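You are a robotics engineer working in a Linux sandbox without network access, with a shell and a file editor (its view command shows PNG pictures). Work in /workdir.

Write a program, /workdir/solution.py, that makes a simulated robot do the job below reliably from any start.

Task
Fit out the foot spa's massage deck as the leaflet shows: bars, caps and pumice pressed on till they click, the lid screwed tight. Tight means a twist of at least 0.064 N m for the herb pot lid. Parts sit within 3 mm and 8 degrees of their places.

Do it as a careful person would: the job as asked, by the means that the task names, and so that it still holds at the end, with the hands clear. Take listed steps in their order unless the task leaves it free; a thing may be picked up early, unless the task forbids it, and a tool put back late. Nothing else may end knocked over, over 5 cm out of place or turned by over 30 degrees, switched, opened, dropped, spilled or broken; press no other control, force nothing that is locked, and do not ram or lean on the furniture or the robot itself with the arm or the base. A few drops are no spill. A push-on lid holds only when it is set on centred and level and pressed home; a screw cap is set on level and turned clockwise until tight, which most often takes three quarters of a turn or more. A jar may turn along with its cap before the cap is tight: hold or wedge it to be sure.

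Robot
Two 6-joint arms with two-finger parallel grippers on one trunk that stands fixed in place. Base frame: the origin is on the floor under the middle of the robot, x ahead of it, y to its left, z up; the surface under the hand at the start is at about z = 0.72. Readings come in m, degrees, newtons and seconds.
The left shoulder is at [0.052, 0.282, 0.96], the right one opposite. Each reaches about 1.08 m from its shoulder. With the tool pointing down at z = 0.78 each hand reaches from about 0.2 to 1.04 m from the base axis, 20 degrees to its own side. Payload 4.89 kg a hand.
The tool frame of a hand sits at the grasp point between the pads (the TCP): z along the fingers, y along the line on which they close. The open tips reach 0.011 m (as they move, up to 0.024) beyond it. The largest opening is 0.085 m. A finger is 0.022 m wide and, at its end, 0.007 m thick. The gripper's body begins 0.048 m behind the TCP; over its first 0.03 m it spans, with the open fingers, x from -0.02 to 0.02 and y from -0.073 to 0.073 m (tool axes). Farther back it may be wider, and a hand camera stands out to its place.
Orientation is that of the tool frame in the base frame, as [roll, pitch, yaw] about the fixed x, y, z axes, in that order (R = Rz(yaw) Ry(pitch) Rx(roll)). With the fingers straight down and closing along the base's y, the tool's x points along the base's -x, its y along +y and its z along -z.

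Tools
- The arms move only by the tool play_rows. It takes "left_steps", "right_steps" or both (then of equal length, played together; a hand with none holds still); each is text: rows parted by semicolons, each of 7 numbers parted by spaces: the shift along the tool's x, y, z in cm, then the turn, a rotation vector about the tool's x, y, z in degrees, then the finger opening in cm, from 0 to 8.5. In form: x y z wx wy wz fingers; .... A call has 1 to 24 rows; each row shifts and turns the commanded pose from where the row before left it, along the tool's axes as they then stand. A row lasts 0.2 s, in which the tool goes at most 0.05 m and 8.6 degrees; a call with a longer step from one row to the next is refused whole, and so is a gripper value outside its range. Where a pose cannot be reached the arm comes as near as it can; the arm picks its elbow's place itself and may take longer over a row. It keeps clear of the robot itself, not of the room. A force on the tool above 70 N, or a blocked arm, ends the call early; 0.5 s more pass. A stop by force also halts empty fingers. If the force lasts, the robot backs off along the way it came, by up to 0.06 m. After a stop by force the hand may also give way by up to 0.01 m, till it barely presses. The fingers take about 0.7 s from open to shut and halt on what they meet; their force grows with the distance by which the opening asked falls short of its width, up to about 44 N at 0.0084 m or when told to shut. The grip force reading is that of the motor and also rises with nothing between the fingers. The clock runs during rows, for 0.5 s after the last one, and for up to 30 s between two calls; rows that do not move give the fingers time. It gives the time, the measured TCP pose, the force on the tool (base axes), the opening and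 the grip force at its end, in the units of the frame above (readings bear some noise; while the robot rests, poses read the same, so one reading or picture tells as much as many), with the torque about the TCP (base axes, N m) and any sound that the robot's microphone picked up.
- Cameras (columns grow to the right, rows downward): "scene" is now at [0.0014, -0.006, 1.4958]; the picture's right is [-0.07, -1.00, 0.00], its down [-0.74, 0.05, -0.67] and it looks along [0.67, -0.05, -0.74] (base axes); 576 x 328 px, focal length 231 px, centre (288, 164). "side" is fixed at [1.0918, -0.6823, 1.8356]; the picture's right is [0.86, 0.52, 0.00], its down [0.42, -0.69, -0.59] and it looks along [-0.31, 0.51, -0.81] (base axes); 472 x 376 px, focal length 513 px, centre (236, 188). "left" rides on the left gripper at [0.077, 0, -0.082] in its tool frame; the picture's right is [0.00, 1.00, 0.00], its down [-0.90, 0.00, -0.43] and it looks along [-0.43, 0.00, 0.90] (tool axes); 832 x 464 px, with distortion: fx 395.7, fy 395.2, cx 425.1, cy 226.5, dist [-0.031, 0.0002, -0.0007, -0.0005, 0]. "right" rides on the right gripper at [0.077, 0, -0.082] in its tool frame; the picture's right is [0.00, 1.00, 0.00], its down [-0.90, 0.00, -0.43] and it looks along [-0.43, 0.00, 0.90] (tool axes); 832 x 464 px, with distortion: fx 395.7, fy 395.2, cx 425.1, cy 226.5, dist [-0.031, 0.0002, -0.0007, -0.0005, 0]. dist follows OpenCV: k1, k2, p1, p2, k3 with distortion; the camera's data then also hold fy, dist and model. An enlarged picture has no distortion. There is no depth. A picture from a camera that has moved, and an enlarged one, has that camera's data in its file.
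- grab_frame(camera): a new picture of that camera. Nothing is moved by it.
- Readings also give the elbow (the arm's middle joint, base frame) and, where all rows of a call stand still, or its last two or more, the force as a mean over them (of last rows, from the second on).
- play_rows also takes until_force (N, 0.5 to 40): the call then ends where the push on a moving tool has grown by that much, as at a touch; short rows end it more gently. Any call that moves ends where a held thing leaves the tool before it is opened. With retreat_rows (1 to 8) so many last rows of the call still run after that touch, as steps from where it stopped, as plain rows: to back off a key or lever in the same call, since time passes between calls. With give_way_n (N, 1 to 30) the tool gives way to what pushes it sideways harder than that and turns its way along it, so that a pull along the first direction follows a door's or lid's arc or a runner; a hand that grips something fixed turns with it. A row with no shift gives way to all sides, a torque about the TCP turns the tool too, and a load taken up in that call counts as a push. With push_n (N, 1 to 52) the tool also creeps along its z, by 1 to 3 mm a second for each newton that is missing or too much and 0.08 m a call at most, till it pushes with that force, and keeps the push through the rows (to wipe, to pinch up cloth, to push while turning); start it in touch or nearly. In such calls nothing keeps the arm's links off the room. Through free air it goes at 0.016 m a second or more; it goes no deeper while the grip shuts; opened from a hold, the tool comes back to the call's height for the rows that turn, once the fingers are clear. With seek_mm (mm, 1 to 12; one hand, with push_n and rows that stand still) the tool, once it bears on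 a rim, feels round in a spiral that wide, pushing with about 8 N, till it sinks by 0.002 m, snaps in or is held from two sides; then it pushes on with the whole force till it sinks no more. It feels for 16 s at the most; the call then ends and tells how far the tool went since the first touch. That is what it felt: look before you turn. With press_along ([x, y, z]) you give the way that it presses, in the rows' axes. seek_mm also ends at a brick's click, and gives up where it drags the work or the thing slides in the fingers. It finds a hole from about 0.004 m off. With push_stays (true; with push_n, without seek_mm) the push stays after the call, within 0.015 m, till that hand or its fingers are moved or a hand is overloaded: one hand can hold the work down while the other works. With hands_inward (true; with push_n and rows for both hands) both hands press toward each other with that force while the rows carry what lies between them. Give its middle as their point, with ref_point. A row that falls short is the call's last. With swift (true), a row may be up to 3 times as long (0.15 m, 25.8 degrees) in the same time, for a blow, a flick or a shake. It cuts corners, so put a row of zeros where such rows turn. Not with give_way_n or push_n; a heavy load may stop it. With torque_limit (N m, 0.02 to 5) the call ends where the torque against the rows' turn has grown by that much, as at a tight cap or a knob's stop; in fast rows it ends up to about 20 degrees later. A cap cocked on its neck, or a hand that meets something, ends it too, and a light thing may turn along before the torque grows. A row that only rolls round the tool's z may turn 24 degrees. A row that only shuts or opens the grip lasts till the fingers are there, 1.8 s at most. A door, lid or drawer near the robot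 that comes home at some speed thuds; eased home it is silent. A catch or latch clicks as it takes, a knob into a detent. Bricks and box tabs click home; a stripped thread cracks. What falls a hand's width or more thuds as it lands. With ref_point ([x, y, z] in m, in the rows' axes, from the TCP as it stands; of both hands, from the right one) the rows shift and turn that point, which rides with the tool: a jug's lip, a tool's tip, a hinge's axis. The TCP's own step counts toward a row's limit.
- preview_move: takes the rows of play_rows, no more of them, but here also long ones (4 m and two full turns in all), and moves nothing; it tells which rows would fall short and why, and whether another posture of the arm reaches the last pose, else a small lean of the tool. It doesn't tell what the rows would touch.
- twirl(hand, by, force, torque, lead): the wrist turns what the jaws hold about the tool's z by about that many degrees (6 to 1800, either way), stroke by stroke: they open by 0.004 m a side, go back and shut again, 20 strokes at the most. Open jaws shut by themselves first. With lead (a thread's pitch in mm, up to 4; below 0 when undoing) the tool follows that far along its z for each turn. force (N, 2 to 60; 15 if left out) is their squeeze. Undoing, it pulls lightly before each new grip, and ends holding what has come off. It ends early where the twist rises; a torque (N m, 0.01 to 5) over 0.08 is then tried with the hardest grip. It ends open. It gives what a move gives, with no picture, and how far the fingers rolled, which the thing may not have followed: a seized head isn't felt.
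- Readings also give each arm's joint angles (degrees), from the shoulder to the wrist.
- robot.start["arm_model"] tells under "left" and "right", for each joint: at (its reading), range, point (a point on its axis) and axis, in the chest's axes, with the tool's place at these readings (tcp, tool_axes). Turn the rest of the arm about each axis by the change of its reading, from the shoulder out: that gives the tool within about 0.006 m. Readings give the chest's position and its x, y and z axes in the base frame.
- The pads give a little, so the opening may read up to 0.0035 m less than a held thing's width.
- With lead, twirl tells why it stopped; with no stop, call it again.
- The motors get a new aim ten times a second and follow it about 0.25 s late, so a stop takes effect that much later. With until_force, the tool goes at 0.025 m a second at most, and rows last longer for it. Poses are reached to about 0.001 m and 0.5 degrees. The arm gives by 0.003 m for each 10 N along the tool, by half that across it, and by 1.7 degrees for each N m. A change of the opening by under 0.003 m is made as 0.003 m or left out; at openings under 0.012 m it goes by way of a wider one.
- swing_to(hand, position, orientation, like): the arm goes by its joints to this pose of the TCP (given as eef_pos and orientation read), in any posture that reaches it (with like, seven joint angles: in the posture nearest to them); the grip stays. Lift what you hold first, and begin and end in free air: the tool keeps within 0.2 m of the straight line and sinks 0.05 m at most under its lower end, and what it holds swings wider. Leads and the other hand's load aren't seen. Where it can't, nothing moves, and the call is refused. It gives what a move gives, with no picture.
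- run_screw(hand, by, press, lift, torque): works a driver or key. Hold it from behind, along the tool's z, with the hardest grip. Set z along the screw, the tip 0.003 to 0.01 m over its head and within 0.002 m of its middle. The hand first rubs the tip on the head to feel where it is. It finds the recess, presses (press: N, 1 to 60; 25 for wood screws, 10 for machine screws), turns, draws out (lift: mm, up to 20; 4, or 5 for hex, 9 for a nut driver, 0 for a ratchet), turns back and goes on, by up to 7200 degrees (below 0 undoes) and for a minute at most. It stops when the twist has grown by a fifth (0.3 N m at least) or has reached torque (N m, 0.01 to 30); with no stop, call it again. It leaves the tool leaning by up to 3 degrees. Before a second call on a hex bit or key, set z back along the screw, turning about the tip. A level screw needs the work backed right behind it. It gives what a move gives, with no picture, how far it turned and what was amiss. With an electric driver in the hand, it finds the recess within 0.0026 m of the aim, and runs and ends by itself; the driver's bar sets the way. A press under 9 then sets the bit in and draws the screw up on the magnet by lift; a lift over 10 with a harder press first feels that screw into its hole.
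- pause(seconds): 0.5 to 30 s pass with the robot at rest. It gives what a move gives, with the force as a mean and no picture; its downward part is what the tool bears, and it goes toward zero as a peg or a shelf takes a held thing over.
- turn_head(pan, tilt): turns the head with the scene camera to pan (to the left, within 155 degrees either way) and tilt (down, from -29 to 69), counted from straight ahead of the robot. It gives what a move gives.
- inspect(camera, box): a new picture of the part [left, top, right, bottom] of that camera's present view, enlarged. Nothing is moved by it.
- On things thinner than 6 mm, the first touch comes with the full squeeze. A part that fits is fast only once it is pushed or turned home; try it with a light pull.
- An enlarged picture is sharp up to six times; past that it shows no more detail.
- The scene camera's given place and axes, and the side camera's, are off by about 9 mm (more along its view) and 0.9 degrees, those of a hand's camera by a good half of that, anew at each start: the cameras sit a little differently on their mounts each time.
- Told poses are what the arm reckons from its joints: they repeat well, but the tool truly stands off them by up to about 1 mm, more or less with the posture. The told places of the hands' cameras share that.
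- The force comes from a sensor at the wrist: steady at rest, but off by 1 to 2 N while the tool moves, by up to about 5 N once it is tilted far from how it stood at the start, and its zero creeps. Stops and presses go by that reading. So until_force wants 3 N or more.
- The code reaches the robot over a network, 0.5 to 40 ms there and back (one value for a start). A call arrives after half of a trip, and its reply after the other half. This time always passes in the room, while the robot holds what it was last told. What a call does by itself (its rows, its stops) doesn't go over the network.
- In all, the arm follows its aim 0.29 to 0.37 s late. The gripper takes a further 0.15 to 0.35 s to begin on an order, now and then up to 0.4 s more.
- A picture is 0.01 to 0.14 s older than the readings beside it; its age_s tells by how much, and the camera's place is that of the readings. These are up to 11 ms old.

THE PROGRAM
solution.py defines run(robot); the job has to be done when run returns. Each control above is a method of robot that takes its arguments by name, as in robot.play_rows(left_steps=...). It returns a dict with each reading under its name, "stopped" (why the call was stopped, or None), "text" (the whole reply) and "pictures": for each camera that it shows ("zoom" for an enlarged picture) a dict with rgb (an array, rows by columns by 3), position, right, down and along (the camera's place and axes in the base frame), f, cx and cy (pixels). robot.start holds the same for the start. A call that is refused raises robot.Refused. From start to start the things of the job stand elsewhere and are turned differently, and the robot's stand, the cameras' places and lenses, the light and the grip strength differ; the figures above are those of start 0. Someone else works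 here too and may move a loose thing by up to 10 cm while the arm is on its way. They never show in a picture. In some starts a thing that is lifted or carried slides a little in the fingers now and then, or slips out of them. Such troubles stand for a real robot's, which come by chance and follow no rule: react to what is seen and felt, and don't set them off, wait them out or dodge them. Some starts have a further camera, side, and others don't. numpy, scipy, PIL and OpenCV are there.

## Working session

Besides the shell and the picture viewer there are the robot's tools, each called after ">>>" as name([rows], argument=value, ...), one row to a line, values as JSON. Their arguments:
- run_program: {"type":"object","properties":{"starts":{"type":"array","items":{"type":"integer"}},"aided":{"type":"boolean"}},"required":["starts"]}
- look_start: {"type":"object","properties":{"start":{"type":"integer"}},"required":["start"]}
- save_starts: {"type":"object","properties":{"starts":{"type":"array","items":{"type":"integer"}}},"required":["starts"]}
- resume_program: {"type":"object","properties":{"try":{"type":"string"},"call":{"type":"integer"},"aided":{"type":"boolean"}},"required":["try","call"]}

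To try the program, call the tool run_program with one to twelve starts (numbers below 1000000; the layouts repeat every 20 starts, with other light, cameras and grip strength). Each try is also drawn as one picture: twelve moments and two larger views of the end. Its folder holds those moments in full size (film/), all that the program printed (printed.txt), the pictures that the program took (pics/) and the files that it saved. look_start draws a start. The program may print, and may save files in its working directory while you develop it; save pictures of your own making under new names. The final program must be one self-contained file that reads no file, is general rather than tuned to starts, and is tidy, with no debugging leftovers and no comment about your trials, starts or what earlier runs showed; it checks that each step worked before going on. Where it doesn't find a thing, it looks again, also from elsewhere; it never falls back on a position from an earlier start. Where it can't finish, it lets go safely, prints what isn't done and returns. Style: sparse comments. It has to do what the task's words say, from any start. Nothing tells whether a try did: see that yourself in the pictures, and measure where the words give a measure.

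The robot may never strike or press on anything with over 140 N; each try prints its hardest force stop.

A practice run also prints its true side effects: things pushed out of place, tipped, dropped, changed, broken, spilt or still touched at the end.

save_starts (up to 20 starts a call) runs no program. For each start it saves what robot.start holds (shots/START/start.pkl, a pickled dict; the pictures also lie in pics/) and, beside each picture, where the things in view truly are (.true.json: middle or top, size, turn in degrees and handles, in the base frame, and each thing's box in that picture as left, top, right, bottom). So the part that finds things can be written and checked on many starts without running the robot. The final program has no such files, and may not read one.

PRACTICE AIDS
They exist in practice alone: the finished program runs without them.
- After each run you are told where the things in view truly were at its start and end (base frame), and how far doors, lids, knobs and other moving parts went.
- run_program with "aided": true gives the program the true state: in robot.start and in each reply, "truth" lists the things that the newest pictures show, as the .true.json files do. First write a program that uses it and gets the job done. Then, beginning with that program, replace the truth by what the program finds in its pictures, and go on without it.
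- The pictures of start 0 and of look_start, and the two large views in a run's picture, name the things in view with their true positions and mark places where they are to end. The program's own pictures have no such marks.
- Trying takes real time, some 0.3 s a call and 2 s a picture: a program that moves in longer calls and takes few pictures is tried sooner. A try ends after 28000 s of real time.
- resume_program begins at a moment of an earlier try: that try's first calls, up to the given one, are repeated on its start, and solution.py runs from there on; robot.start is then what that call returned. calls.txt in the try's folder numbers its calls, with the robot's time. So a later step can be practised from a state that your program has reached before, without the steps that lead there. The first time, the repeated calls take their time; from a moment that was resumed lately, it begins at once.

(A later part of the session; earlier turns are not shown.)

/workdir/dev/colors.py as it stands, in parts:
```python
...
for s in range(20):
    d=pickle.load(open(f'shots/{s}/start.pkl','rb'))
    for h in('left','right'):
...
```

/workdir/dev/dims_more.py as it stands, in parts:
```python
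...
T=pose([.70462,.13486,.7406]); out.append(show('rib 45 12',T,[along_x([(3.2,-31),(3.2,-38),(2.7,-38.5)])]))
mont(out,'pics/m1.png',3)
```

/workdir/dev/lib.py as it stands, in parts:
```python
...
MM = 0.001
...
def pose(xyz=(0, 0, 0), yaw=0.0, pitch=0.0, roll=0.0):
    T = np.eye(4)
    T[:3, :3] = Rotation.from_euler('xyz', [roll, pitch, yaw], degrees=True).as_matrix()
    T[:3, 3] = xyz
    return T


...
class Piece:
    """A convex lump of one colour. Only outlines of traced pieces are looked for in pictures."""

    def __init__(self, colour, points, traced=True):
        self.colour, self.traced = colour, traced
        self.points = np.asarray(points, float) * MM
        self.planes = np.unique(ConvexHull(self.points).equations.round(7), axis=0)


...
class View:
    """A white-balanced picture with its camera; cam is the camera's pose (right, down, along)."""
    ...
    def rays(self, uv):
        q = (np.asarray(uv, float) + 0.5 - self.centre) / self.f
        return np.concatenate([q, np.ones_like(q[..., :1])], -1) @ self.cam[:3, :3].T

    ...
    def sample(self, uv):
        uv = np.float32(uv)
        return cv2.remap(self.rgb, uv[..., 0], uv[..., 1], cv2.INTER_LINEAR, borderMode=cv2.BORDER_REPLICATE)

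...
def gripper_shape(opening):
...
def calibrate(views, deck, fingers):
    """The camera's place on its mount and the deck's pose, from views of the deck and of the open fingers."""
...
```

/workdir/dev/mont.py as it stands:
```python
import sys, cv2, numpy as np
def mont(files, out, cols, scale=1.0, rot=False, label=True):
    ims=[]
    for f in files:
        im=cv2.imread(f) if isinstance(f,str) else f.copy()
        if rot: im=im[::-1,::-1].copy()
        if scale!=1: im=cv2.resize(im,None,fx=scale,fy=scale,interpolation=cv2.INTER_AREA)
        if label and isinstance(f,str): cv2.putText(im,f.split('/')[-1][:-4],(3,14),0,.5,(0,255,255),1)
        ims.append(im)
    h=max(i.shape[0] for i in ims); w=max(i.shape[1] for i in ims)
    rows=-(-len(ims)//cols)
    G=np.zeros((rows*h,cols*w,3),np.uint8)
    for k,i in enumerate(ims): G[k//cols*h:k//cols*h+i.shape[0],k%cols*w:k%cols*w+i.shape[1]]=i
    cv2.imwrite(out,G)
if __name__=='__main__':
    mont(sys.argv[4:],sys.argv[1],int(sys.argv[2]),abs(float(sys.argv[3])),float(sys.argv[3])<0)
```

>>> run_program(starts=[0,11,5,12])

```text
start 0: the program ran to its end; ended at 56 s after 26 calls; force stops 0; side effects: none; picture: runs/007_start0/film.png
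truly, at the start (base frame, m): ribbed roller middle [0.868, 0.248, 0.741], turned -102.0 degrees; studded roller middle [0.815, 0.135, 0.741], turned -90.0 degrees; ribbed roller middle [0.815, 0.195, 0.741], turned -90.0 degrees; ribbed roller middle [0.705, 0.195, 0.741], turned -90.0 degrees; studded roller middle [0.746, 0.263, 0.741], turned 173.0 degrees; ribbed roller middle [0.705, 0.135, 0.741], turned -90.0 degrees; heel disc middle [0.585, 0.24, 0.734], turned -83.0 degrees; toe pad middle [0.643, -0.275, 0.736], turned 174.0 degrees; heel disc middle [0.585, 0.155, 0.734], turned -89.0 degrees; toe pad middle [0.823, -0.345, 0.736], turned -32.0 degrees; herb basket middle [0.762, -0.3, 0.743], turned -83.0 degrees; pressed herb block middle [0.869, -0.157, 0.74], turned -87.0 degrees; keeper bar middle [0.605, 0.015, 0.733], turned -89.0 degrees; keeper bar middle [0.552, 0.015, 0.733], turned -89.0 degrees; keeper bar middle [0.552, -0.165, 0.733], turned -89.0 degrees; disc cap middle [0.638, 0.145, 0.735], turned -136.0 degrees
truly, at the end (base frame, m): ribbed roller middle [0.868, 0.248, 0.741], turned -102.0 degrees; studded roller middle [0.815, 0.135, 0.741], turned -90.0 degrees; ribbed roller middle [0.815, 0.195, 0.741], turned -90.0 degrees; ribbed roller middle [0.705, 0.195, 0.741], turned -90.0 degrees; studded roller middle [0.746, 0.263, 0.741], turned 173.0 degrees; ribbed roller middle [0.705, 0.135, 0.741], turned -90.0 degrees; heel disc middle [0.585, 0.24, 0.734], turned -83.0 degrees; toe pad middle [0.643, -0.275, 0.736], turned 174.0 degrees; heel disc middle [0.585, 0.155, 0.734], turned -89.0 degrees; toe pad middle [0.823, -0.345, 0.736], turned -32.0 degrees; herb basket middle [0.762, -0.3, 0.743], turned -83.0 degrees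; pressed herb block middle [0.869, -0.157, 0.74], turned -87.0 degrees; keeper bar middle [0.605, 0.015, 0.733], turned -89.0 degrees; keeper bar middle [0.552, 0.015, 0.733], turned -89.0 degrees; keeper bar middle [0.552, -0.165, 0.733], turned -89.0 degrees; disc cap middle [0.638, 0.145, 0.735], turned -136.0 degrees
[    5 #0] right deck (array([ 0.7468, -0.0499,  0.7239]), np.float64(0.5751807030420553), np.float64(0.1989404716357976))
[   26 #5] 4 mount [ 1.4282  0.4247 -4.6933  0.107  -0.1243  0.5768] deck [744.8781 -50.2121 728.0919] 0.04557075007367816 0.8015903067020068
[   26 #5] 6 mount [ 1.4283  0.3477 -4.5484  0.1065 -0.1267  0.6046] deck [744.8628 -50.2052 727.9324] 0.016148711228895198 0.8226877874297394
[   36 #6] left deck (array([ 0.7471, -0.0437,  0.7293]), np.float64(0.39066588661475954), np.float64(0.16594361998413468))
[   56 #11] 4 mount [-3.1741 -1.4944  0.5628 -0.1492 -0.3117  0.2244] deck [745.7293 -49.6177 730.0775] 0.021969348287338635 0.7863568215892054
[   56 #11] 6 mount [-3.1234 -1.5447  0.7301 -0.148  -0.305   0.2339] deck [745.7414 -49.647  729.8751] 0.020874481000242896 0.808167380892362

start 11: the program ran to its end; ended at 58 s after 26 calls; force stops 0; side effects: none; picture: runs/007_start11/film.png
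truly, at the start (base frame, m): ribbed roller middle [0.865, 0.155, 0.741], turned -90.0 degrees; studded roller middle [0.865, 0.035, 0.741], turned -90.0 degrees; ribbed roller middle [0.865, 0.095, 0.741], turned -90.0 degrees; ribbed roller middle [0.755, 0.095, 0.741], turned -90.0 degrees; studded roller middle [0.755, 0.155, 0.741], turned -90.0 degrees; ribbed roller middle [0.755, 0.035, 0.741], turned -90.0 degrees; heel disc middle [0.635, 0.14, 0.734], turned -83.0 degrees; toe pad middle [0.751, -0.468, 0.736], turned -21.0 degrees; heel disc middle [0.635, 0.055, 0.734], turned -89.0 degrees; toe pad middle [0.875, -0.465, 0.736], turned -95.0 degrees; herb basket middle [0.824, -0.382, 0.743], turned -173.0 degrees; pressed herb block middle [0.611, -0.479, 0.74], turned -121.0 degrees; keeper bar middle [0.655, -0.085, 0.733], turned -89.0 degrees; keeper bar middle [0.602, -0.085, 0.733], turned -89.0 degrees; keeper bar middle [0.602, -0.265, 0.733], turned -89.0 degrees; disc cap middle [0.655, -0.22, 0.735], turned -91.0 degrees
truly, at the end (base frame, m): ribbed roller middle [0.865, 0.155, 0.741], turned -90.0 degrees; studded roller middle [0.865, 0.035, 0.741], turned -90.0 degrees; ribbed roller middle [0.865, 0.095, 0.741], turned -90.0 degrees; ribbed roller middle [0.755, 0.095, 0.741], turned -90.0 degrees; studded roller middle [0.755, 0.155, 0.741], turned -90.0 degrees; ribbed roller middle [0.755, 0.035, 0.741], turned -90.0 degrees; heel disc middle [0.635, 0.14, 0.734], turned -83.0 degrees; toe pad middle [0.751, -0.468, 0.736], turned -21.0 degrees; heel disc middle [0.635, 0.055, 0.734], turned -89.0 degrees; toe pad middle [0.875, -0.465, 0.736], turned -95.0 degrees; herb basket middle [0.824, -0.382, 0.743], turned -173.0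 degrees; pressed herb block middle [0.611, -0.479, 0.74], turned -121.0 degrees; keeper bar middle [0.655, -0.085, 0.733], turned -89.0 degrees; keeper bar middle [0.602, -0.085, 0.733], turned -89.0 degrees; keeper bar middle [0.602, -0.265, 0.733], turned -89.0 degrees; disc cap middle [0.655, -0.22, 0.735], turned -91.0 degrees
[    7 #0] right deck (array([ 0.7916, -0.1504,  0.7435]), np.float64(-0.2970173963269919), np.float64(0.14376621323122454))
[   27 #5] 4 mount [ 0.4002 -2.5364 14.0647  0.1328  0.0267 -0.2172] deck [ 794.7401 -149.3552  728.8555] -0.12811538296776115 0.7826247689463955
[   27 #5] 6 mount [ 0.3895 -2.4866 14.0312  0.1356  0.0311 -0.2606] deck [ 794.7673 -149.3421  728.8479] -0.0770499442582159 0.8045375218150087
[   38 #6] left deck (array([ 0.8049, -0.146 ,  0.7243]), np.float64(-0.03711958557876709), np.float64(0.7825336309544937))
[   58 #11] 4 mount [-3.8494 -2.1954 -6.1728  0.4744 -0.284  -0.1116] deck [ 794.8518 -150.5011  729.3702] -0.14555419692324942 0.8140447234209494
[   58 #11] 6 mount [-3.8032 -2.2172 -6.0049  0.4768 -0.2776 -0.1286] deck [ 794.8732 -150.4613  729.2859] -0.11228068404639685 0.8239254272397721

start 5: the program ran to its end; ended at 57 s after 26 calls; force stops 0; side effects: none; picture: runs/007_start5/film.png
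truly, at the start (base frame, m): ribbed roller middle [0.808, 0.165, 0.741], turned -147.0 degrees; studded roller middle [0.765, 0.035, 0.741], turned -90.0 degrees; ribbed roller middle [0.765, 0.095, 0.741], turned -90.0 degrees; ribbed roller middle [0.655, 0.095, 0.741], turned -90.0 degrees; studded roller middle [0.625, 0.16, 0.741], turned 75.0 degrees; ribbed roller middle [0.655, 0.035, 0.741], turned -90.0 degrees; heel disc middle [0.535, 0.14, 0.734], turned -83.0 degrees; toe pad middle [0.748, -0.405, 0.736], turned -14.0 degrees; heel disc middle [0.525, 0.049, 0.734], turned 159.0 degrees; toe pad middle [0.781, -0.493, 0.736], turned 91.0 degrees; herb basket middle [0.685, -0.385, 0.743], turned -86.0 degrees; pressed herb block middle [0.511, -0.467, 0.74], turned -64.0 degrees; keeper bar middle [0.555, -0.085, 0.733], turned -89.0 degrees; keeper bar middle [0.502, -0.085, 0.733], turned -89.0 degrees; keeper bar middle [0.502, -0.265, 0.733], turned -89.0 degrees; disc cap middle [0.571, -0.227, 0.735], turned 37.0 degrees
truly, at the end (base frame, m): ribbed roller middle [0.808, 0.165, 0.741], turned -147.0 degrees; studded roller middle [0.765, 0.035, 0.741], turned -90.0 degrees; ribbed roller middle [0.765, 0.095, 0.741], turned -90.0 degrees; ribbed roller middle [0.655, 0.095, 0.741], turned -90.0 degrees; studded roller middle [0.625, 0.16, 0.741], turned 75.0 degrees; ribbed roller middle [0.655, 0.035, 0.741], turned -90.0 degrees; heel disc middle [0.535, 0.14, 0.734], turned -83.0 degrees; toe pad middle [0.748, -0.405, 0.736], turned -14.0 degrees; heel disc middle [0.525, 0.049, 0.734], turned 159.0 degrees; toe pad middle [0.781, -0.493, 0.736], turned 91.0 degrees; herb basket middle [0.685, -0.385, 0.743], turned -86.0 degrees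; pressed herb block middle [0.511, -0.467, 0.74], turned -64.0 degrees; keeper bar middle [0.555, -0.085, 0.733], turned -89.0 degrees; keeper bar middle [0.502, -0.085, 0.733], turned -89.0 degrees; keeper bar middle [0.502, -0.265, 0.733], turned -89.0 degrees; disc cap middle [0.571, -0.227, 0.735], turned 37.0 degrees
[    6 #0] right deck (array([ 0.6866, -0.1482,  0.7288]), np.float64(0.3533886214085676), np.float64(0.721848768188253))
[   27 #5] 4 mount [-0.8915  1.8859  3.4938 -0.7302 -0.0988  0.4289] deck [ 695.2012 -149.9729  728.801 ] -0.10999346679652275 0.7610389610389611
[   27 #5] 6 mount [-0.9412  1.8472  3.5722 -0.7363 -0.0936  0.3932] deck [ 695.2049 -149.9175  728.7298] -0.0649260687532659 0.7837431008529855
[   36 #6] left deck (array([ 0.6999, -0.1518,  0.7294]), np.float64(0.7425894664578261), np.float64(0.14472549783091526))
[   57 #11] 4 mount [ 5.2416 -1.935   0.6865 -0.0582 -0.3462  0.4342] deck [ 696.1698 -149.4328  729.0107] 0.14710874157819215 0.7443962400578452
[   57 #11] 6 mount [ 5.269  -1.9725  0.5516 -0.0742 -0.3478  0.4516] deck [ 696.1284 -149.4334  729.1998] 0.12410640995510316 0.7646914187361692

start 12: the program ran to its end; ended at 57 s after 26 calls; force stops 0; side effects: none; picture: runs/007_start12/film.png
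truly, at the start (base frame, m): ribbed roller middle [0.665, 0.155, 0.741], turned -90.0 degrees; studded roller middle [0.665, 0.035, 0.741], turned -90.0 degrees; ribbed roller middle [0.665, 0.095, 0.741], turned -90.0 degrees; ribbed roller middle [0.555, 0.095, 0.741], turned -90.0 degrees; studded roller middle [0.555, 0.155, 0.741], turned -90.0 degrees; ribbed roller middle [0.555, 0.035, 0.741], turned -90.0 degrees; heel disc middle [0.435, 0.14, 0.734], turned -83.0 degrees; toe pad middle [0.681, -0.455, 0.736], turned -152.0 degrees; heel disc middle [0.435, 0.055, 0.734], turned -89.0 degrees; toe pad middle [0.527, -0.472, 0.736], turned -75.0 degrees; herb basket middle [0.442, -0.402, 0.743], turned -99.0 degrees; pressed herb block middle [0.63, -0.368, 0.74], turned 138.0 degrees; keeper bar middle [0.455, -0.085, 0.733], turned -89.0 degrees; keeper bar middle [0.402, -0.085, 0.733], turned -89.0 degrees; keeper bar middle [0.402, -0.265, 0.733], turned -89.0 degrees; disc cap middle [0.459, -0.316, 0.735], turned 98.0 degrees
truly, at the end (base frame, m): ribbed roller middle [0.665, 0.155, 0.741], turned -90.0 degrees; studded roller middle [0.665, 0.035, 0.741], turned -90.0 degrees; ribbed roller middle [0.665, 0.095, 0.741], turned -90.0 degrees; ribbed roller middle [0.555, 0.095, 0.741], turned -90.0 degrees; studded roller middle [0.555, 0.155, 0.741], turned -90.0 degrees; ribbed roller middle [0.555, 0.035, 0.741], turned -90.0 degrees; heel disc middle [0.435, 0.14, 0.734], turned -83.0 degrees; toe pad middle [0.681, -0.455, 0.736], turned -152.0 degrees; heel disc middle [0.435, 0.055, 0.734], turned -89.0 degrees; toe pad middle [0.527, -0.472, 0.736], turned -75.0 degrees; herb basket middle [0.442, -0.402, 0.743], turned -99.0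 degrees; pressed herb block middle [0.63, -0.368, 0.74], turned 138.0 degrees; keeper bar middle [0.455, -0.085, 0.733], turned -89.0 degrees; keeper bar middle [0.402, -0.085, 0.733], turned -89.0 degrees; keeper bar middle [0.402, -0.265, 0.733], turned -89.0 degrees; disc cap middle [0.459, -0.316, 0.735], turned 98.0 degrees
[    6 #0] right deck (array([ 0.6005, -0.1525,  0.728 ]), np.float64(-0.27882311333170046), np.float64(0.20753822893582213))
[   27 #5] 4 mount [ 0.7483 -4.6859 -2.9177 -0.1211  0.1849  0.222 ] deck [ 595.775  -149.9945  728.6002] -0.4159424481538603 0.7944720056697377
[   27 #5] 6 mount [ 0.4697 -4.6958 -2.9001 -0.102   0.2359  0.0744] deck [ 595.6718 -150.0501  728.5601] -0.26139114020966175 0.8123167155425219
[   36 #6] left deck (array([ 0.5925, -0.1483,  0.7283]), np.float64(0.5326623397503304), np.float64(0.49932658239628963))
[   57 #11] 4 mount [ 0.1039  0.9067  0.4143 -0.3996 -0.1781  0.2949] deck [ 595.0525 -148.8883  728.8471] 0.09772214007835849 0.7822349570200573
[   57 #11] 6 mount [ 0.105   0.8843  0.4783 -0.401  -0.178   0.3012] deck [ 595.0513 -148.8447  728.7642] 0.08878349865278284 0.8065702378033832
```

```bash
cd /workdir; cat > dev/leaf.py <<'EOF'
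import sys,pickle,json; sys.path.insert(0,'dev')
from lib import *
from mont import mont
X0=[705,755,705,555,605,655,655,605,655,705,755,755,555,605,655,705,705,655,655,755]
Y0=[135,185,-15,135,35,35,85,185,135,185,135,35,35,-15,185,85,185,-15,85,135]
DECKS={s:np.array([X0[s]+40,Y0[s]-185,728])*MM for s in range(20)}
def load(run):
    import glob
    K=pickle.load(open(run+'/kept.pkl','rb')); files=sorted(glob.glob(run+'/pics/*_zoom.png'))
    for k,f in zip(K,files): k['file']=f
    return K
def view_of(k,mount=None):
    return View({**k['pic'],'rgb':cv2.imread(k['file'])[...,::-1]},k['gains'],k['mount'] if mount is None else mount)
if __name__=='__main__':
    out=[]
    for s in range(20):
        d=pickle.load(open(f'shots/{s}/start.pkl','rb')); v=View(d['pictures']['right'],np.ones(3),np.eye(4))
        x,y=np.meshgrid(np.arange(.26,.05,-.0015),np.arange(.33,-.33,-.0015),indexing='ij')
        q=(np.dstack([x,y,x*0-.008])+DECKS[s]-v.cam[:3,3])@v.cam[:3,:3]; u=q[...,:2]/q[...,2:]; u*=1-.031*(u**2).sum(-1,keepdims=True)
        im=np.uint8(np.clip(v.sample(u*v.f+v.centre),0,255))[...,::-1].copy()
        for xx in(.14,.17,.2): r=int((.26-xx)/.0015); im[r,::3]=(0,0,255)
        im[::3,220]=(0,0,255); cv2.putText(im,str(s),(2,14),0,.5,(0,255,255),1); out.append(im)
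    mont(out,'pics/m1.png',4)
    for s in(0,11,5,12):
        K=load(f'runs/007_start{s}'); f=gripper_shape(.0852)
        vs=[view_of(k) for k in K[:6]]; m,D,q=calibrate(vs,pose(DECKS[s]),f)
        sift=cv2.SIFT_create(3000); fe=[sift.detectAndCompute(cv2.cvtColor(np.uint8(np.clip(v.rgb,0,255)),cv2.COLOR_RGB2GRAY),None) for v in vs]; P=[]
        for a,b in((0,4),(0,5),(4,5)):
            for m1,m2 in cv2.BFMatcher().knnMatch(fe[a][1],fe[b][1],k=2):
                if m1.distance<.75*m2.distance:
                    da,db=vs[a].rays(fe[a][0][m1.queryIdx].pt),vs[b].rays(fe[b][0][m1.trainIdx].pt); oa,ob=vs[a].cam[:3,3],vs[b].cam[:3,3]
                    t=np.linalg.lstsq(np.c_[da,-db],ob-oa,rcond=None)[0]
                    if np.linalg.norm(oa+da*t[0]-ob-db*t[1])<.0015: P.append(oa+da*t[0]-DECKS[s])
        P=np.array(P); P=P[(P[:,0]>.13)&(P[:,0]<.4)&(P[:,2]>.005)]
        c=np.linalg.lstsq(np.c_[np.ones(len(P)),P[:,1:]],P[:,0],rcond=None)[0]; print(s,len(P),c,P.min(0),P.max(0))
EOF
python3 dev/leaf.py
```

```text
0 103 [0.1717 0.05   0.5771] [ 0.1599 -0.2049  0.0051] [0.2395 0.2918 0.1108]
11 125 [0.1712 0.0012 0.5279] [ 0.17   -0.2053  0.0057] [0.3825 0.1393 0.1054]
5 127 [ 0.1928 -0.0932  0.5852] [ 0.1858 -0.1665  0.0055] [0.2915 0.1519 0.1109]
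12 89 [0.1882 0.2278 0.5645] [ 0.1685 -0.1802  0.0054] [0.2894 0.1735 0.1132]
```

View /workdir/pics/m1.png

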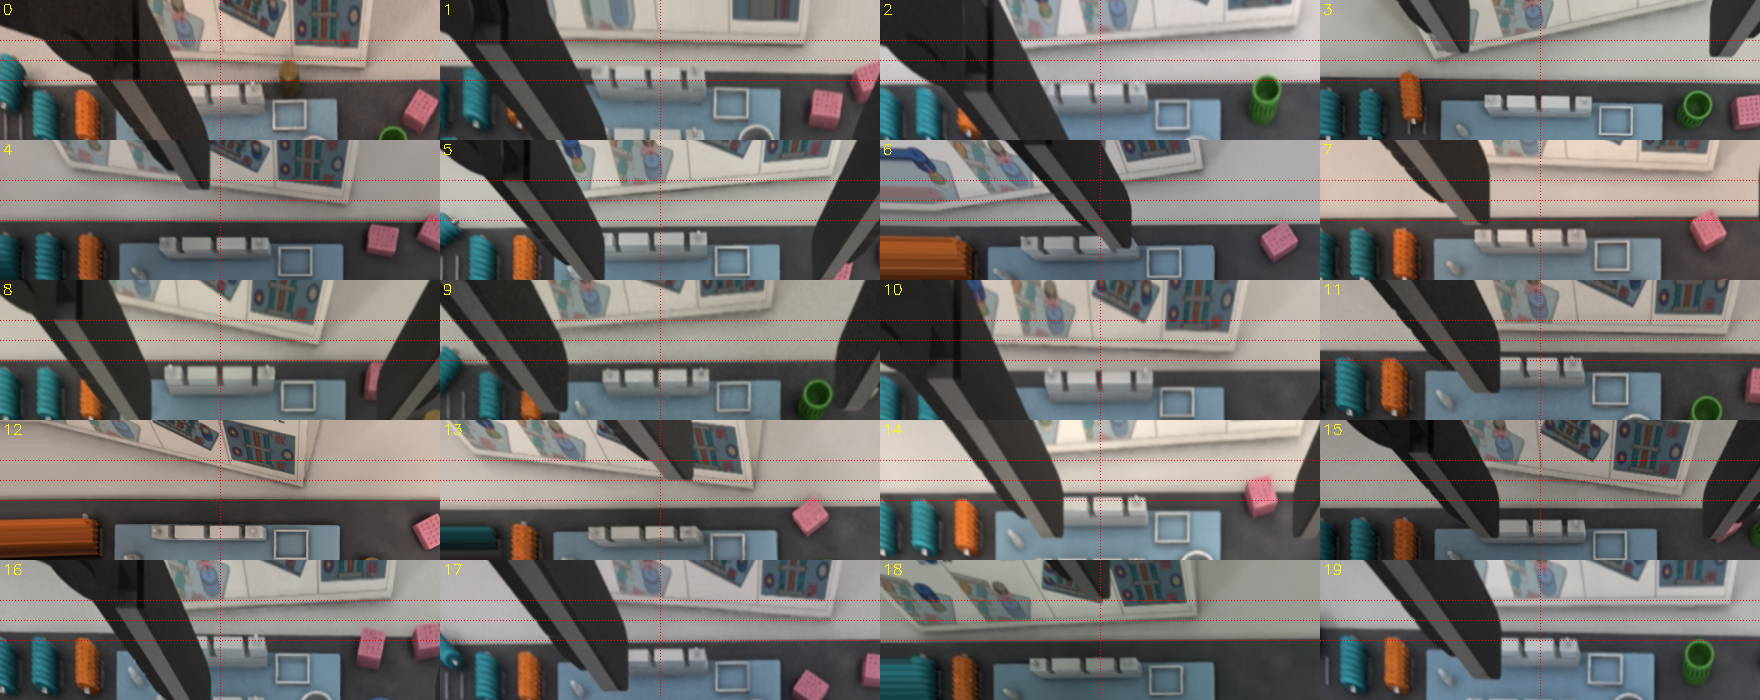

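```bash
cd /workdir && ls && ls src dev runs && cat build.py && cat src/a_geo.py src/b_models.py
```

```text
build.py
dev
pics
runs
shots
solution.py
src
start0
dev:
ba0.py
base.py
cal0.npy
colors.py
deck.pkl
deck2.pkl
dims.py
dims_deck.py
dims_fing.py
dims_more.py
dims_parts.py
geo.py
leaf.py
lib.py
mont.py
x_cal.py

runs:
003_start0
004_start0
005_start0
006_start0
007_start0
007_start11
007_start12
007_start5

src:
a_geo.py
b_models.py
c_vision.py
d_arm.py
z_debug.py
import sys, glob, re
final = '--final' in sys.argv
main = [a for a in sys.argv[1:] if not a.startswith('--')]
files = sorted(glob.glob('/workdir/src/[a-y]_*.py')) + ([] if final else ['/workdir/src/z_debug.py']) + main
s = ''.join(open(f).read() for f in files)
if final: s = ''.join(l for l in s.splitlines(True) if not l.rstrip().endswith('#D'))
compile(s, 'solution.py', 'exec')
open('/workdir/solution.py', 'w').write(s)
if not final: open('/workdir/dev/lib.py', 'w').write(s)
import cv2
import numpy as np
from scipy.spatial import ConvexHull
from scipy.spatial.transform import Rotation

MM = 0.001


# ---------------------------------------------------------------- poses

def pose(xyz=(0, 0, 0), yaw=0.0, pitch=0.0, roll=0.0):
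    T = np.eye(4)
    T[:3, :3] = Rotation.from_euler('xyz', [roll, pitch, yaw], degrees=True).as_matrix()
    T[:3, 3] = xyz
    return T


def twist(d):
    T = np.eye(4)
    T[:3, :3] = Rotation.from_rotvec(d[3:]).as_matrix()
    T[:3, 3] = d[:3]
    return T


def untwist(T):
    return np.r_[T[:3, 3], Rotation.from_matrix(T[:3, :3]).as_rotvec()]


def inv(T):
    return np.linalg.inv(T)


def apply(T, P):
    return np.asarray(P) @ T[:3, :3].T + T[:3, 3]


def yaw_of(T):
    return np.degrees(np.arctan2(T[1, 0], T[0, 0]))


def tilt_of(T):
    return np.degrees(np.arccos(np.clip(T[2, 2], -1, 1)))


def wrap(a, period=360.0):
    return (a + period / 2) % period - period / 2


def ramp(x, lo, hi):
    return np.clip((x - lo) / (hi - lo), 0, 1)


def spread(xyz, angles):
    """Standard deviations of a pose, from mm and degrees."""
    return np.r_[np.ones(3) * xyz * MM, np.radians(np.ones(3) * angles)]


# ---------------------------------------------------------------- shapes (given in mm)

class Piece:
    """A convex lump of one colour. Only outlines of traced pieces are looked for in pictures."""

    def __init__(self, colour, points, traced=True):
        self.colour, self.traced = colour, traced
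        self.points = np.asarray(points, float) * MM
        self.planes = np.unique(ConvexHull(self.points).equations.round(7), axis=0)


def lathe(profile, x=0.0, y=0.0, n=48):
    a = np.arange(n) * 2 * np.pi / n
    return np.concatenate([np.c_[x + r * np.cos(a), y + r * np.sin(a), np.full(n, z)] for r, z in profile])


def along_x(profile):
    return lathe(profile, n=32)[:, [2, 0, 1]]


def brick(x, y, sx, sy, z0, z1, r=0.0, foot=False):
    """A box whose upright and top edges (with foot, also its lower ones) are rounded by r."""
    arc = np.radians([0, 30, 60, 90])
    levels = [(r * np.cos(b), z1 - r + r * np.sin(b)) for b in arc]
    levels += [(r * np.cos(b), z0 + r - r * np.sin(b)) for b in arc] if foot else [(r, z0)]
    return np.array([[x + i * (sx / 2 - r + q * np.cos(a)), y + j * (sy / 2 - r + q * np.sin(a)), z]
                     for q, z in levels for i in (-1, 1) for j in (-1, 1) for a in arc])


# ---------------------------------------------------------------- pictures

# hue, hue tolerance, saturation from..to at which the colour begins, saturation at which it ends
COLOURS = dict(teal=(187, 12, .30, .50, 2), orange=(24, 10, .45, .65, 2), purple=(266, 22, .18, .32, 2),
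               yellow=(48, 10, .50, .66, 2), pink=(345, 22, .16, .28, 2), green=(103, 30, .22, .40, 2),
               brown=(39, 12, .24, .40, .80), blue=(216, 12, .36, .50, 2), deck=(200, 25, .07, .18, .52))


def hsv(rgb):
    out = cv2.cvtColor(np.ascontiguousarray(rgb, np.float32), cv2.COLOR_RGB2HSV)
    return out[..., 0], out[..., 1] * out[..., 2] / (out[..., 2] + 4), out[..., 2]


def likeness(rgb, colour):
    h, s, _ = hsv(rgb)
    hue, tol, lo, hi, end = COLOURS[colour]
    return ramp(np.abs(wrap(h - hue)), 1.5 * tol, 0.7 * tol) * ramp(s, lo, hi) * ramp(s, end, end - .1)


def contrast(inner, outer, colour):
    """How much the change from inner to outer looks like the rim of a thing of this colour, 0 to 1."""
    if colour in COLOURS:
        return likeness(inner, colour) - likeness(outer, colour)
    (_, si, vi), (_, so, vo) = hsv(inner), hsv(outer)
    step = np.log((vi + 8) / (vo + 8))
    if colour in ('hole', 'black'):
        return ramp(-step, .1, .7 if colour == 'hole' else 1.1)
    if colour == 'white':
        blue = [(c[..., 2] - c[..., 0]) / (c.max(-1) + 8) for c in (inner, outer)]
        return ramp(blue[1] - blue[0], .04, .25) * ramp(blue[0], .14, .06) * ramp(si, .3, .2)
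    return ramp(si, .35, .22) * np.clip(np.maximum(step / .6, -step / .9) + np.maximum(so - si, 0) / .3, 0, 1)


# The hand frame is the tool frame with x and z reversed, so that z is up when the fingers point down.
FLIP = np.diag([-1.0, 1.0, -1.0, 1.0])
CAMERA = pose((-0.077, 0, 0.0813)) @ pose(pitch=-25.5) @ pose(yaw=90, roll=180)


class View:
    """A white-balanced picture with its camera; cam is the camera's pose (right, down, along)."""

    def __init__(self, picture, gains, mount):
        self.told = np.eye(4)
        axes = np.array([picture[k] for k in ('right', 'down', 'along')], float).T
        self.told[:3, :3] = Rotation.from_matrix(axes).as_matrix()
        self.told[:3, 3] = picture['position']
        self.cam, self.hand = self.told @ mount, self.told @ inv(CAMERA)
        self.f, self.centre = float(picture['f']), np.array([picture['cx'], picture['cy']], float)
        self.rgb = cv2.GaussianBlur(picture['rgb'].astype(np.float32) * np.float32(gains), (0, 0), 0.7)
        self.size = np.array(self.rgb.shape[1::-1])

    def project(self, P):
        q = (np.asarray(P) - self.cam[:3, 3]) @ self.cam[:3, :3]
        return q[..., :2] / np.maximum(q[..., 2:], 0.01) * self.f + self.centre - 0.5

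    def rays(self, uv):
        q = (np.asarray(uv, float) + 0.5 - self.centre) / self.f
        return np.concatenate([q, np.ones_like(q[..., :1])], -1) @ self.cam[:3, :3].T

    def on_level(self, uv, z):
        d = self.rays(uv)
        return self.cam[:3, 3] + d * (z - self.cam[2, 3]) / np.minimum(d[..., 2:], -0.05)

    def depth(self, P):
        return (np.asarray(P) - self.cam[:3, 3]) @ self.cam[:3, 2]

    def inside(self, uv, margin=3):
        return ((uv > margin) & (uv < self.size - 1 - margin)).all(-1)

    def sample(self, uv):
        uv = np.float32(uv)
        return cv2.remap(self.rgb, uv[..., 0], uv[..., 1], cv2.INTER_LINEAR, borderMode=cv2.BORDER_REPLICATE)

    def hit_depth(self, uv, piece, T):
        """Depth at which the rays through uv enter the piece; infinite for those that miss it."""
        out = np.full(len(uv), np.inf)
        corners = self.project(apply(T, piece.points))
        near = ((uv >= corners.min(0)) & (uv <= corners.max(0))).all(1)
        if near.any():
            eye = apply(inv(T), self.cam[:3, 3])
            rate = self.rays(uv[near]) @ T[:3, :3] @ piece.planes[:, :3].T
            t = -(piece.planes[:, :3] @ eye + piece.planes[:, 3]) / np.where(np.abs(rate) < 1e-9, 1e-9, rate)
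            enter, leave = np.where(rate < 0, t, 0).max(1), np.where(rate >= 0, t, np.inf).min(1)
            out[near] = np.where(enter < leave, enter, np.inf)
        return out


# ---------------------------------------------------------------- the kit

class Kind:
    """A sort of part, in mm. Its frame lies at the middle of its foot, and the fingers close along its y."""

    def __init__(self, name, shape, size, tips, entry, squeeze=5.0, shift=0.0, rough=0.5, clicks=False):
        self.name, self.shape, self.colour = name, shape, shape[0].colour
        self.length, self.width, self.height = (v * MM for v in size)
        self.round = size[0] == size[1]
        self.tips = tips * MM        # height of the fingertips over the foot
        self.shift = shift * MM      # of the grip from the middle, along x
        self.entry = entry * MM      # way down from first meeting the seat to home
        self.squeeze, self.rough, self.clicks = squeeze * MM, rough * MM, clicks


def roller(colour, profiles):
    axle = along_x([(3.2, -38.5), (3.2, 38.5)])
    return [Piece(colour, along_x(p) + [0, 0, 12.7]) for p in profiles] + [Piece('steel', axle + [0, 0, 12.7], False)]


RIB = [(10.3, -4.43), (12.3, -1.48), (13.05, 0), (12.3, 1.48), (10.3, 4.43)]
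RIBBED = Kind('ribbed roller', roller('teal', [[(r, x + 8.86 * i) for r, x in RIB] for i in range(-3, 4)]),
              (62, 26, 26), tips=6, entry=20.5)
STUDDED = Kind('studded roller', roller('orange', [[(10.1, -31), (11.1, -30), (11.1, 30), (10.1, 31)]]),
               (62, 26, 26), tips=6, entry=20.5, rough=2.2)
BAR = Kind('keeper bar', [Piece('grey', brick(0, 0, 144, 16, 9.9, 10))]
           + [Piece('hole', lathe([(3.5, 9.95), (3.5, 10.05)], x, 0, 24)) for x in (-62, 62)]
           + [Piece('side', brick(0, 0, 144, 16, 0, 9.9), False)],
           (144, 16, 10), tips=2.5, entry=8, shift=-23, squeeze=8, clicks=True)
DISC = Kind('heel disc', [Piece('purple', lathe([(24, 0), (24, 11.8), (23.4, 12.5)]))], (48, 48, 13), tips=3, entry=22)
CAP = Kind('disc cap', [Piece('yellow', lathe([(9, 0), (9, 8), (8.4, 11.8), (4, 13.5), (0.5, 14)], n=32))],
           (18, 18, 14), tips=2.5, entry=8.6, clicks=True)
PAD = Kind('toe pad', [Piece('pink', brick(0, 0, 40, 34, -0.2, 16.3, 1.5, True))], (40, 34, 17), tips=7.5, entry=5, squeeze=3)
BASKET = Kind('herb basket', [Piece('green', lathe([(18.7, 0), (19.5, 0.9), (19.5, 29.5)]))],
              (39, 39, 30), tips=20.5, entry=18, squeeze=3)
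BLOCK = Kind('herb block', [Piece('brown', lathe([(13.3, 0), (14, 0.8), (14, 22.3), (12.7, 23.6)]))],
             (28, 28, 24), tips=14, entry=20, squeeze=3)
LID = Kind('lid', [Piece('blue', lathe([(28, 0), (28, 30.3), (27, 32.2)])), Piece('blue', lathe([(4.8, 32), (4.8, 40.5)], n=16))],
           (56, 56, 32), tips=18, entry=32, squeeze=6)
PUMICE = Kind('pumice', [Piece('grey', lathe([(19, 0), (19, 9), (18.5, 13.7), (14, 18.7), (1, 21.3)]))],
              (38, 38, 21), tips=2.5, entry=8.5, clicks=True)
KINDS = [STUDDED, RIBBED, BAR, DISC, CAP, PAD, BASKET, BLOCK, LID, PUMICE]


def deck_shape():
    """The deck's frame lies on the mat under the middle rail, with y toward the heel spindles."""
    white = []
    for x in (-80, 0, 80):
        white.append(brick(x, 0, 16, 144, 14, 27.7, 1))
        white += [brick(x, y, 16, size, 26.7, 38.6, 1) for y, size in ((-61, 22), (-23, 38), (23, 38), (61, 22))]
        white += [lathe([(3.3, 38.6), (3.3, 44.5), (2.3, 46.5)], x, y, 16) for y in (-62, 62)]
    for k in (-1, 1):
        white.append(lathe([(5.55, 14), (5.55, 26.6), (5, 27.1)], 46 * k, 108, 24))
        white.append(lathe([(3.6, 27.1), (3.6, 33.7), (2.6, 35.7)], 46 * k, 108, 16))
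        white += [brick(66 * k + j * 19.3, -107, 2.8, 47.4, 14, 18.8, 0.5) for j in (-1, 1)]
        white += [brick(66 * k, -107 + j * 22.3, 41.4, 2.8, 14, 18.8, 0.5) for j in (-1, 1)]
    white.append(lathe([(23.8, 14), (23.8, 31.2), (23.1, 31.9)], 0, -141))
    return [Piece('deck', brick(0, -15, 190, 320, 1.4, 14, 4.3, True))] + [Piece('white', p) for p in white]


DECK = deck_shape()
PLATE = pose((0, -0.015, 0))


def leaflet_steps():
    """The leaflet's steps in their order, each a list of (kind, pose on the deck)."""
    def seat(kind, x, y, z, yaw=0):
        return kind, pose(np.array([x, y, z]) * MM, yaw)

    return [[seat(RIBBED if y else STUDDED, x, y, 18.2) for x in (40, -40) for y in (0, -46, 46)],
            [seat(BAR, x, 0, 38.6, 90) for x in (80, 0, -80)],
            [seat(DISC, x, 108, 14) for x in (46, -46)],
            [seat(CAP, x, 108, 27.1) for x in (46, -46)],
            [seat(PAD, x, -107, 14, 90) for x in (66, -66)],
            [seat(BASKET, 0, -141, 14)],
            [seat(BLOCK, 0, -141, 24)],
            [seat(LID, 0, -141, 19)],
            [seat(PUMICE, 0, -141, 51)]]


def tip_depth(opening):
    """How far the fingertips reach beyond the TCP; they swing on an arc."""
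    return np.sqrt(0.057 ** 2 - (opening / 2 - 0.0065) ** 2) - 0.0332


def finger_boxes(opening):
    """Half depth in x and ranges of y and z, in mm, of the links of one finger and of the hand's body."""
    w, tip = opening / 2 / MM, -tip_depth(opening) / MM
    return [(11, w, w + 6.5, tip, tip + 37), (7.5, w + 6.5, w + 13.5, tip + 7, tip + 45),
            (15, w + 1, w + 19, tip + 36, 60), (20, 0, min(w + 42, 75), 48, 80), (9, w + 15, min(w + 40, 75), tip + 42, 60)]


def gripper_shape(opening):
    pieces = []
    w, tip = opening / 2 / MM, -tip_depth(opening) / MM
    pad = [(k * (6 + 5 * np.sin(a)), tip + 5 - 5 * np.cos(a)) for k in (-1, 1) for a in np.radians(range(0, 91, 15))]
    pad += [(-11, tip + 37), (11, tip + 37)]
    for k in (-1, 1):
        pieces.append(Piece('black', [(x, k * y, z) for x, z in pad for y in (w, w + 1.5)]))
        pieces.append(Piece('black', [(x, k * y, z) for x, z in pad for y in (w + 1.5, w + 6.5)], False))
        pieces += [Piece('black', brick(0, k * (y0 + y1) / 2, 2 * x, y1 - y0, z0, z1), False)
                   for x, y0, y1, z0, z1 in finger_boxes(opening)[1:]]
    return pieces


def gripper_points(opening):
    """Points on the lower and outer faces of the fingers, the hand's body and its camera."""
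    boxes = finger_boxes(opening)
    points = [(a, k * b, c) for x, y0, y1, z0, z1 in boxes for k in (-1, 1)
              for a in np.linspace(-x, x, 5) for b in (y0, y1) for c in (z0, z0 + 7, z0 + 16)]
    points += [(a, b, c) for a in (-100, -60) for b in (-25, 25) for c in (62, 105)]
    points += [(50 * np.cos(a), 50 * np.sin(a), c) for a in np.arange(8) * np.pi / 4 for c in (90, 200)]
    return np.array(points) * MM
```

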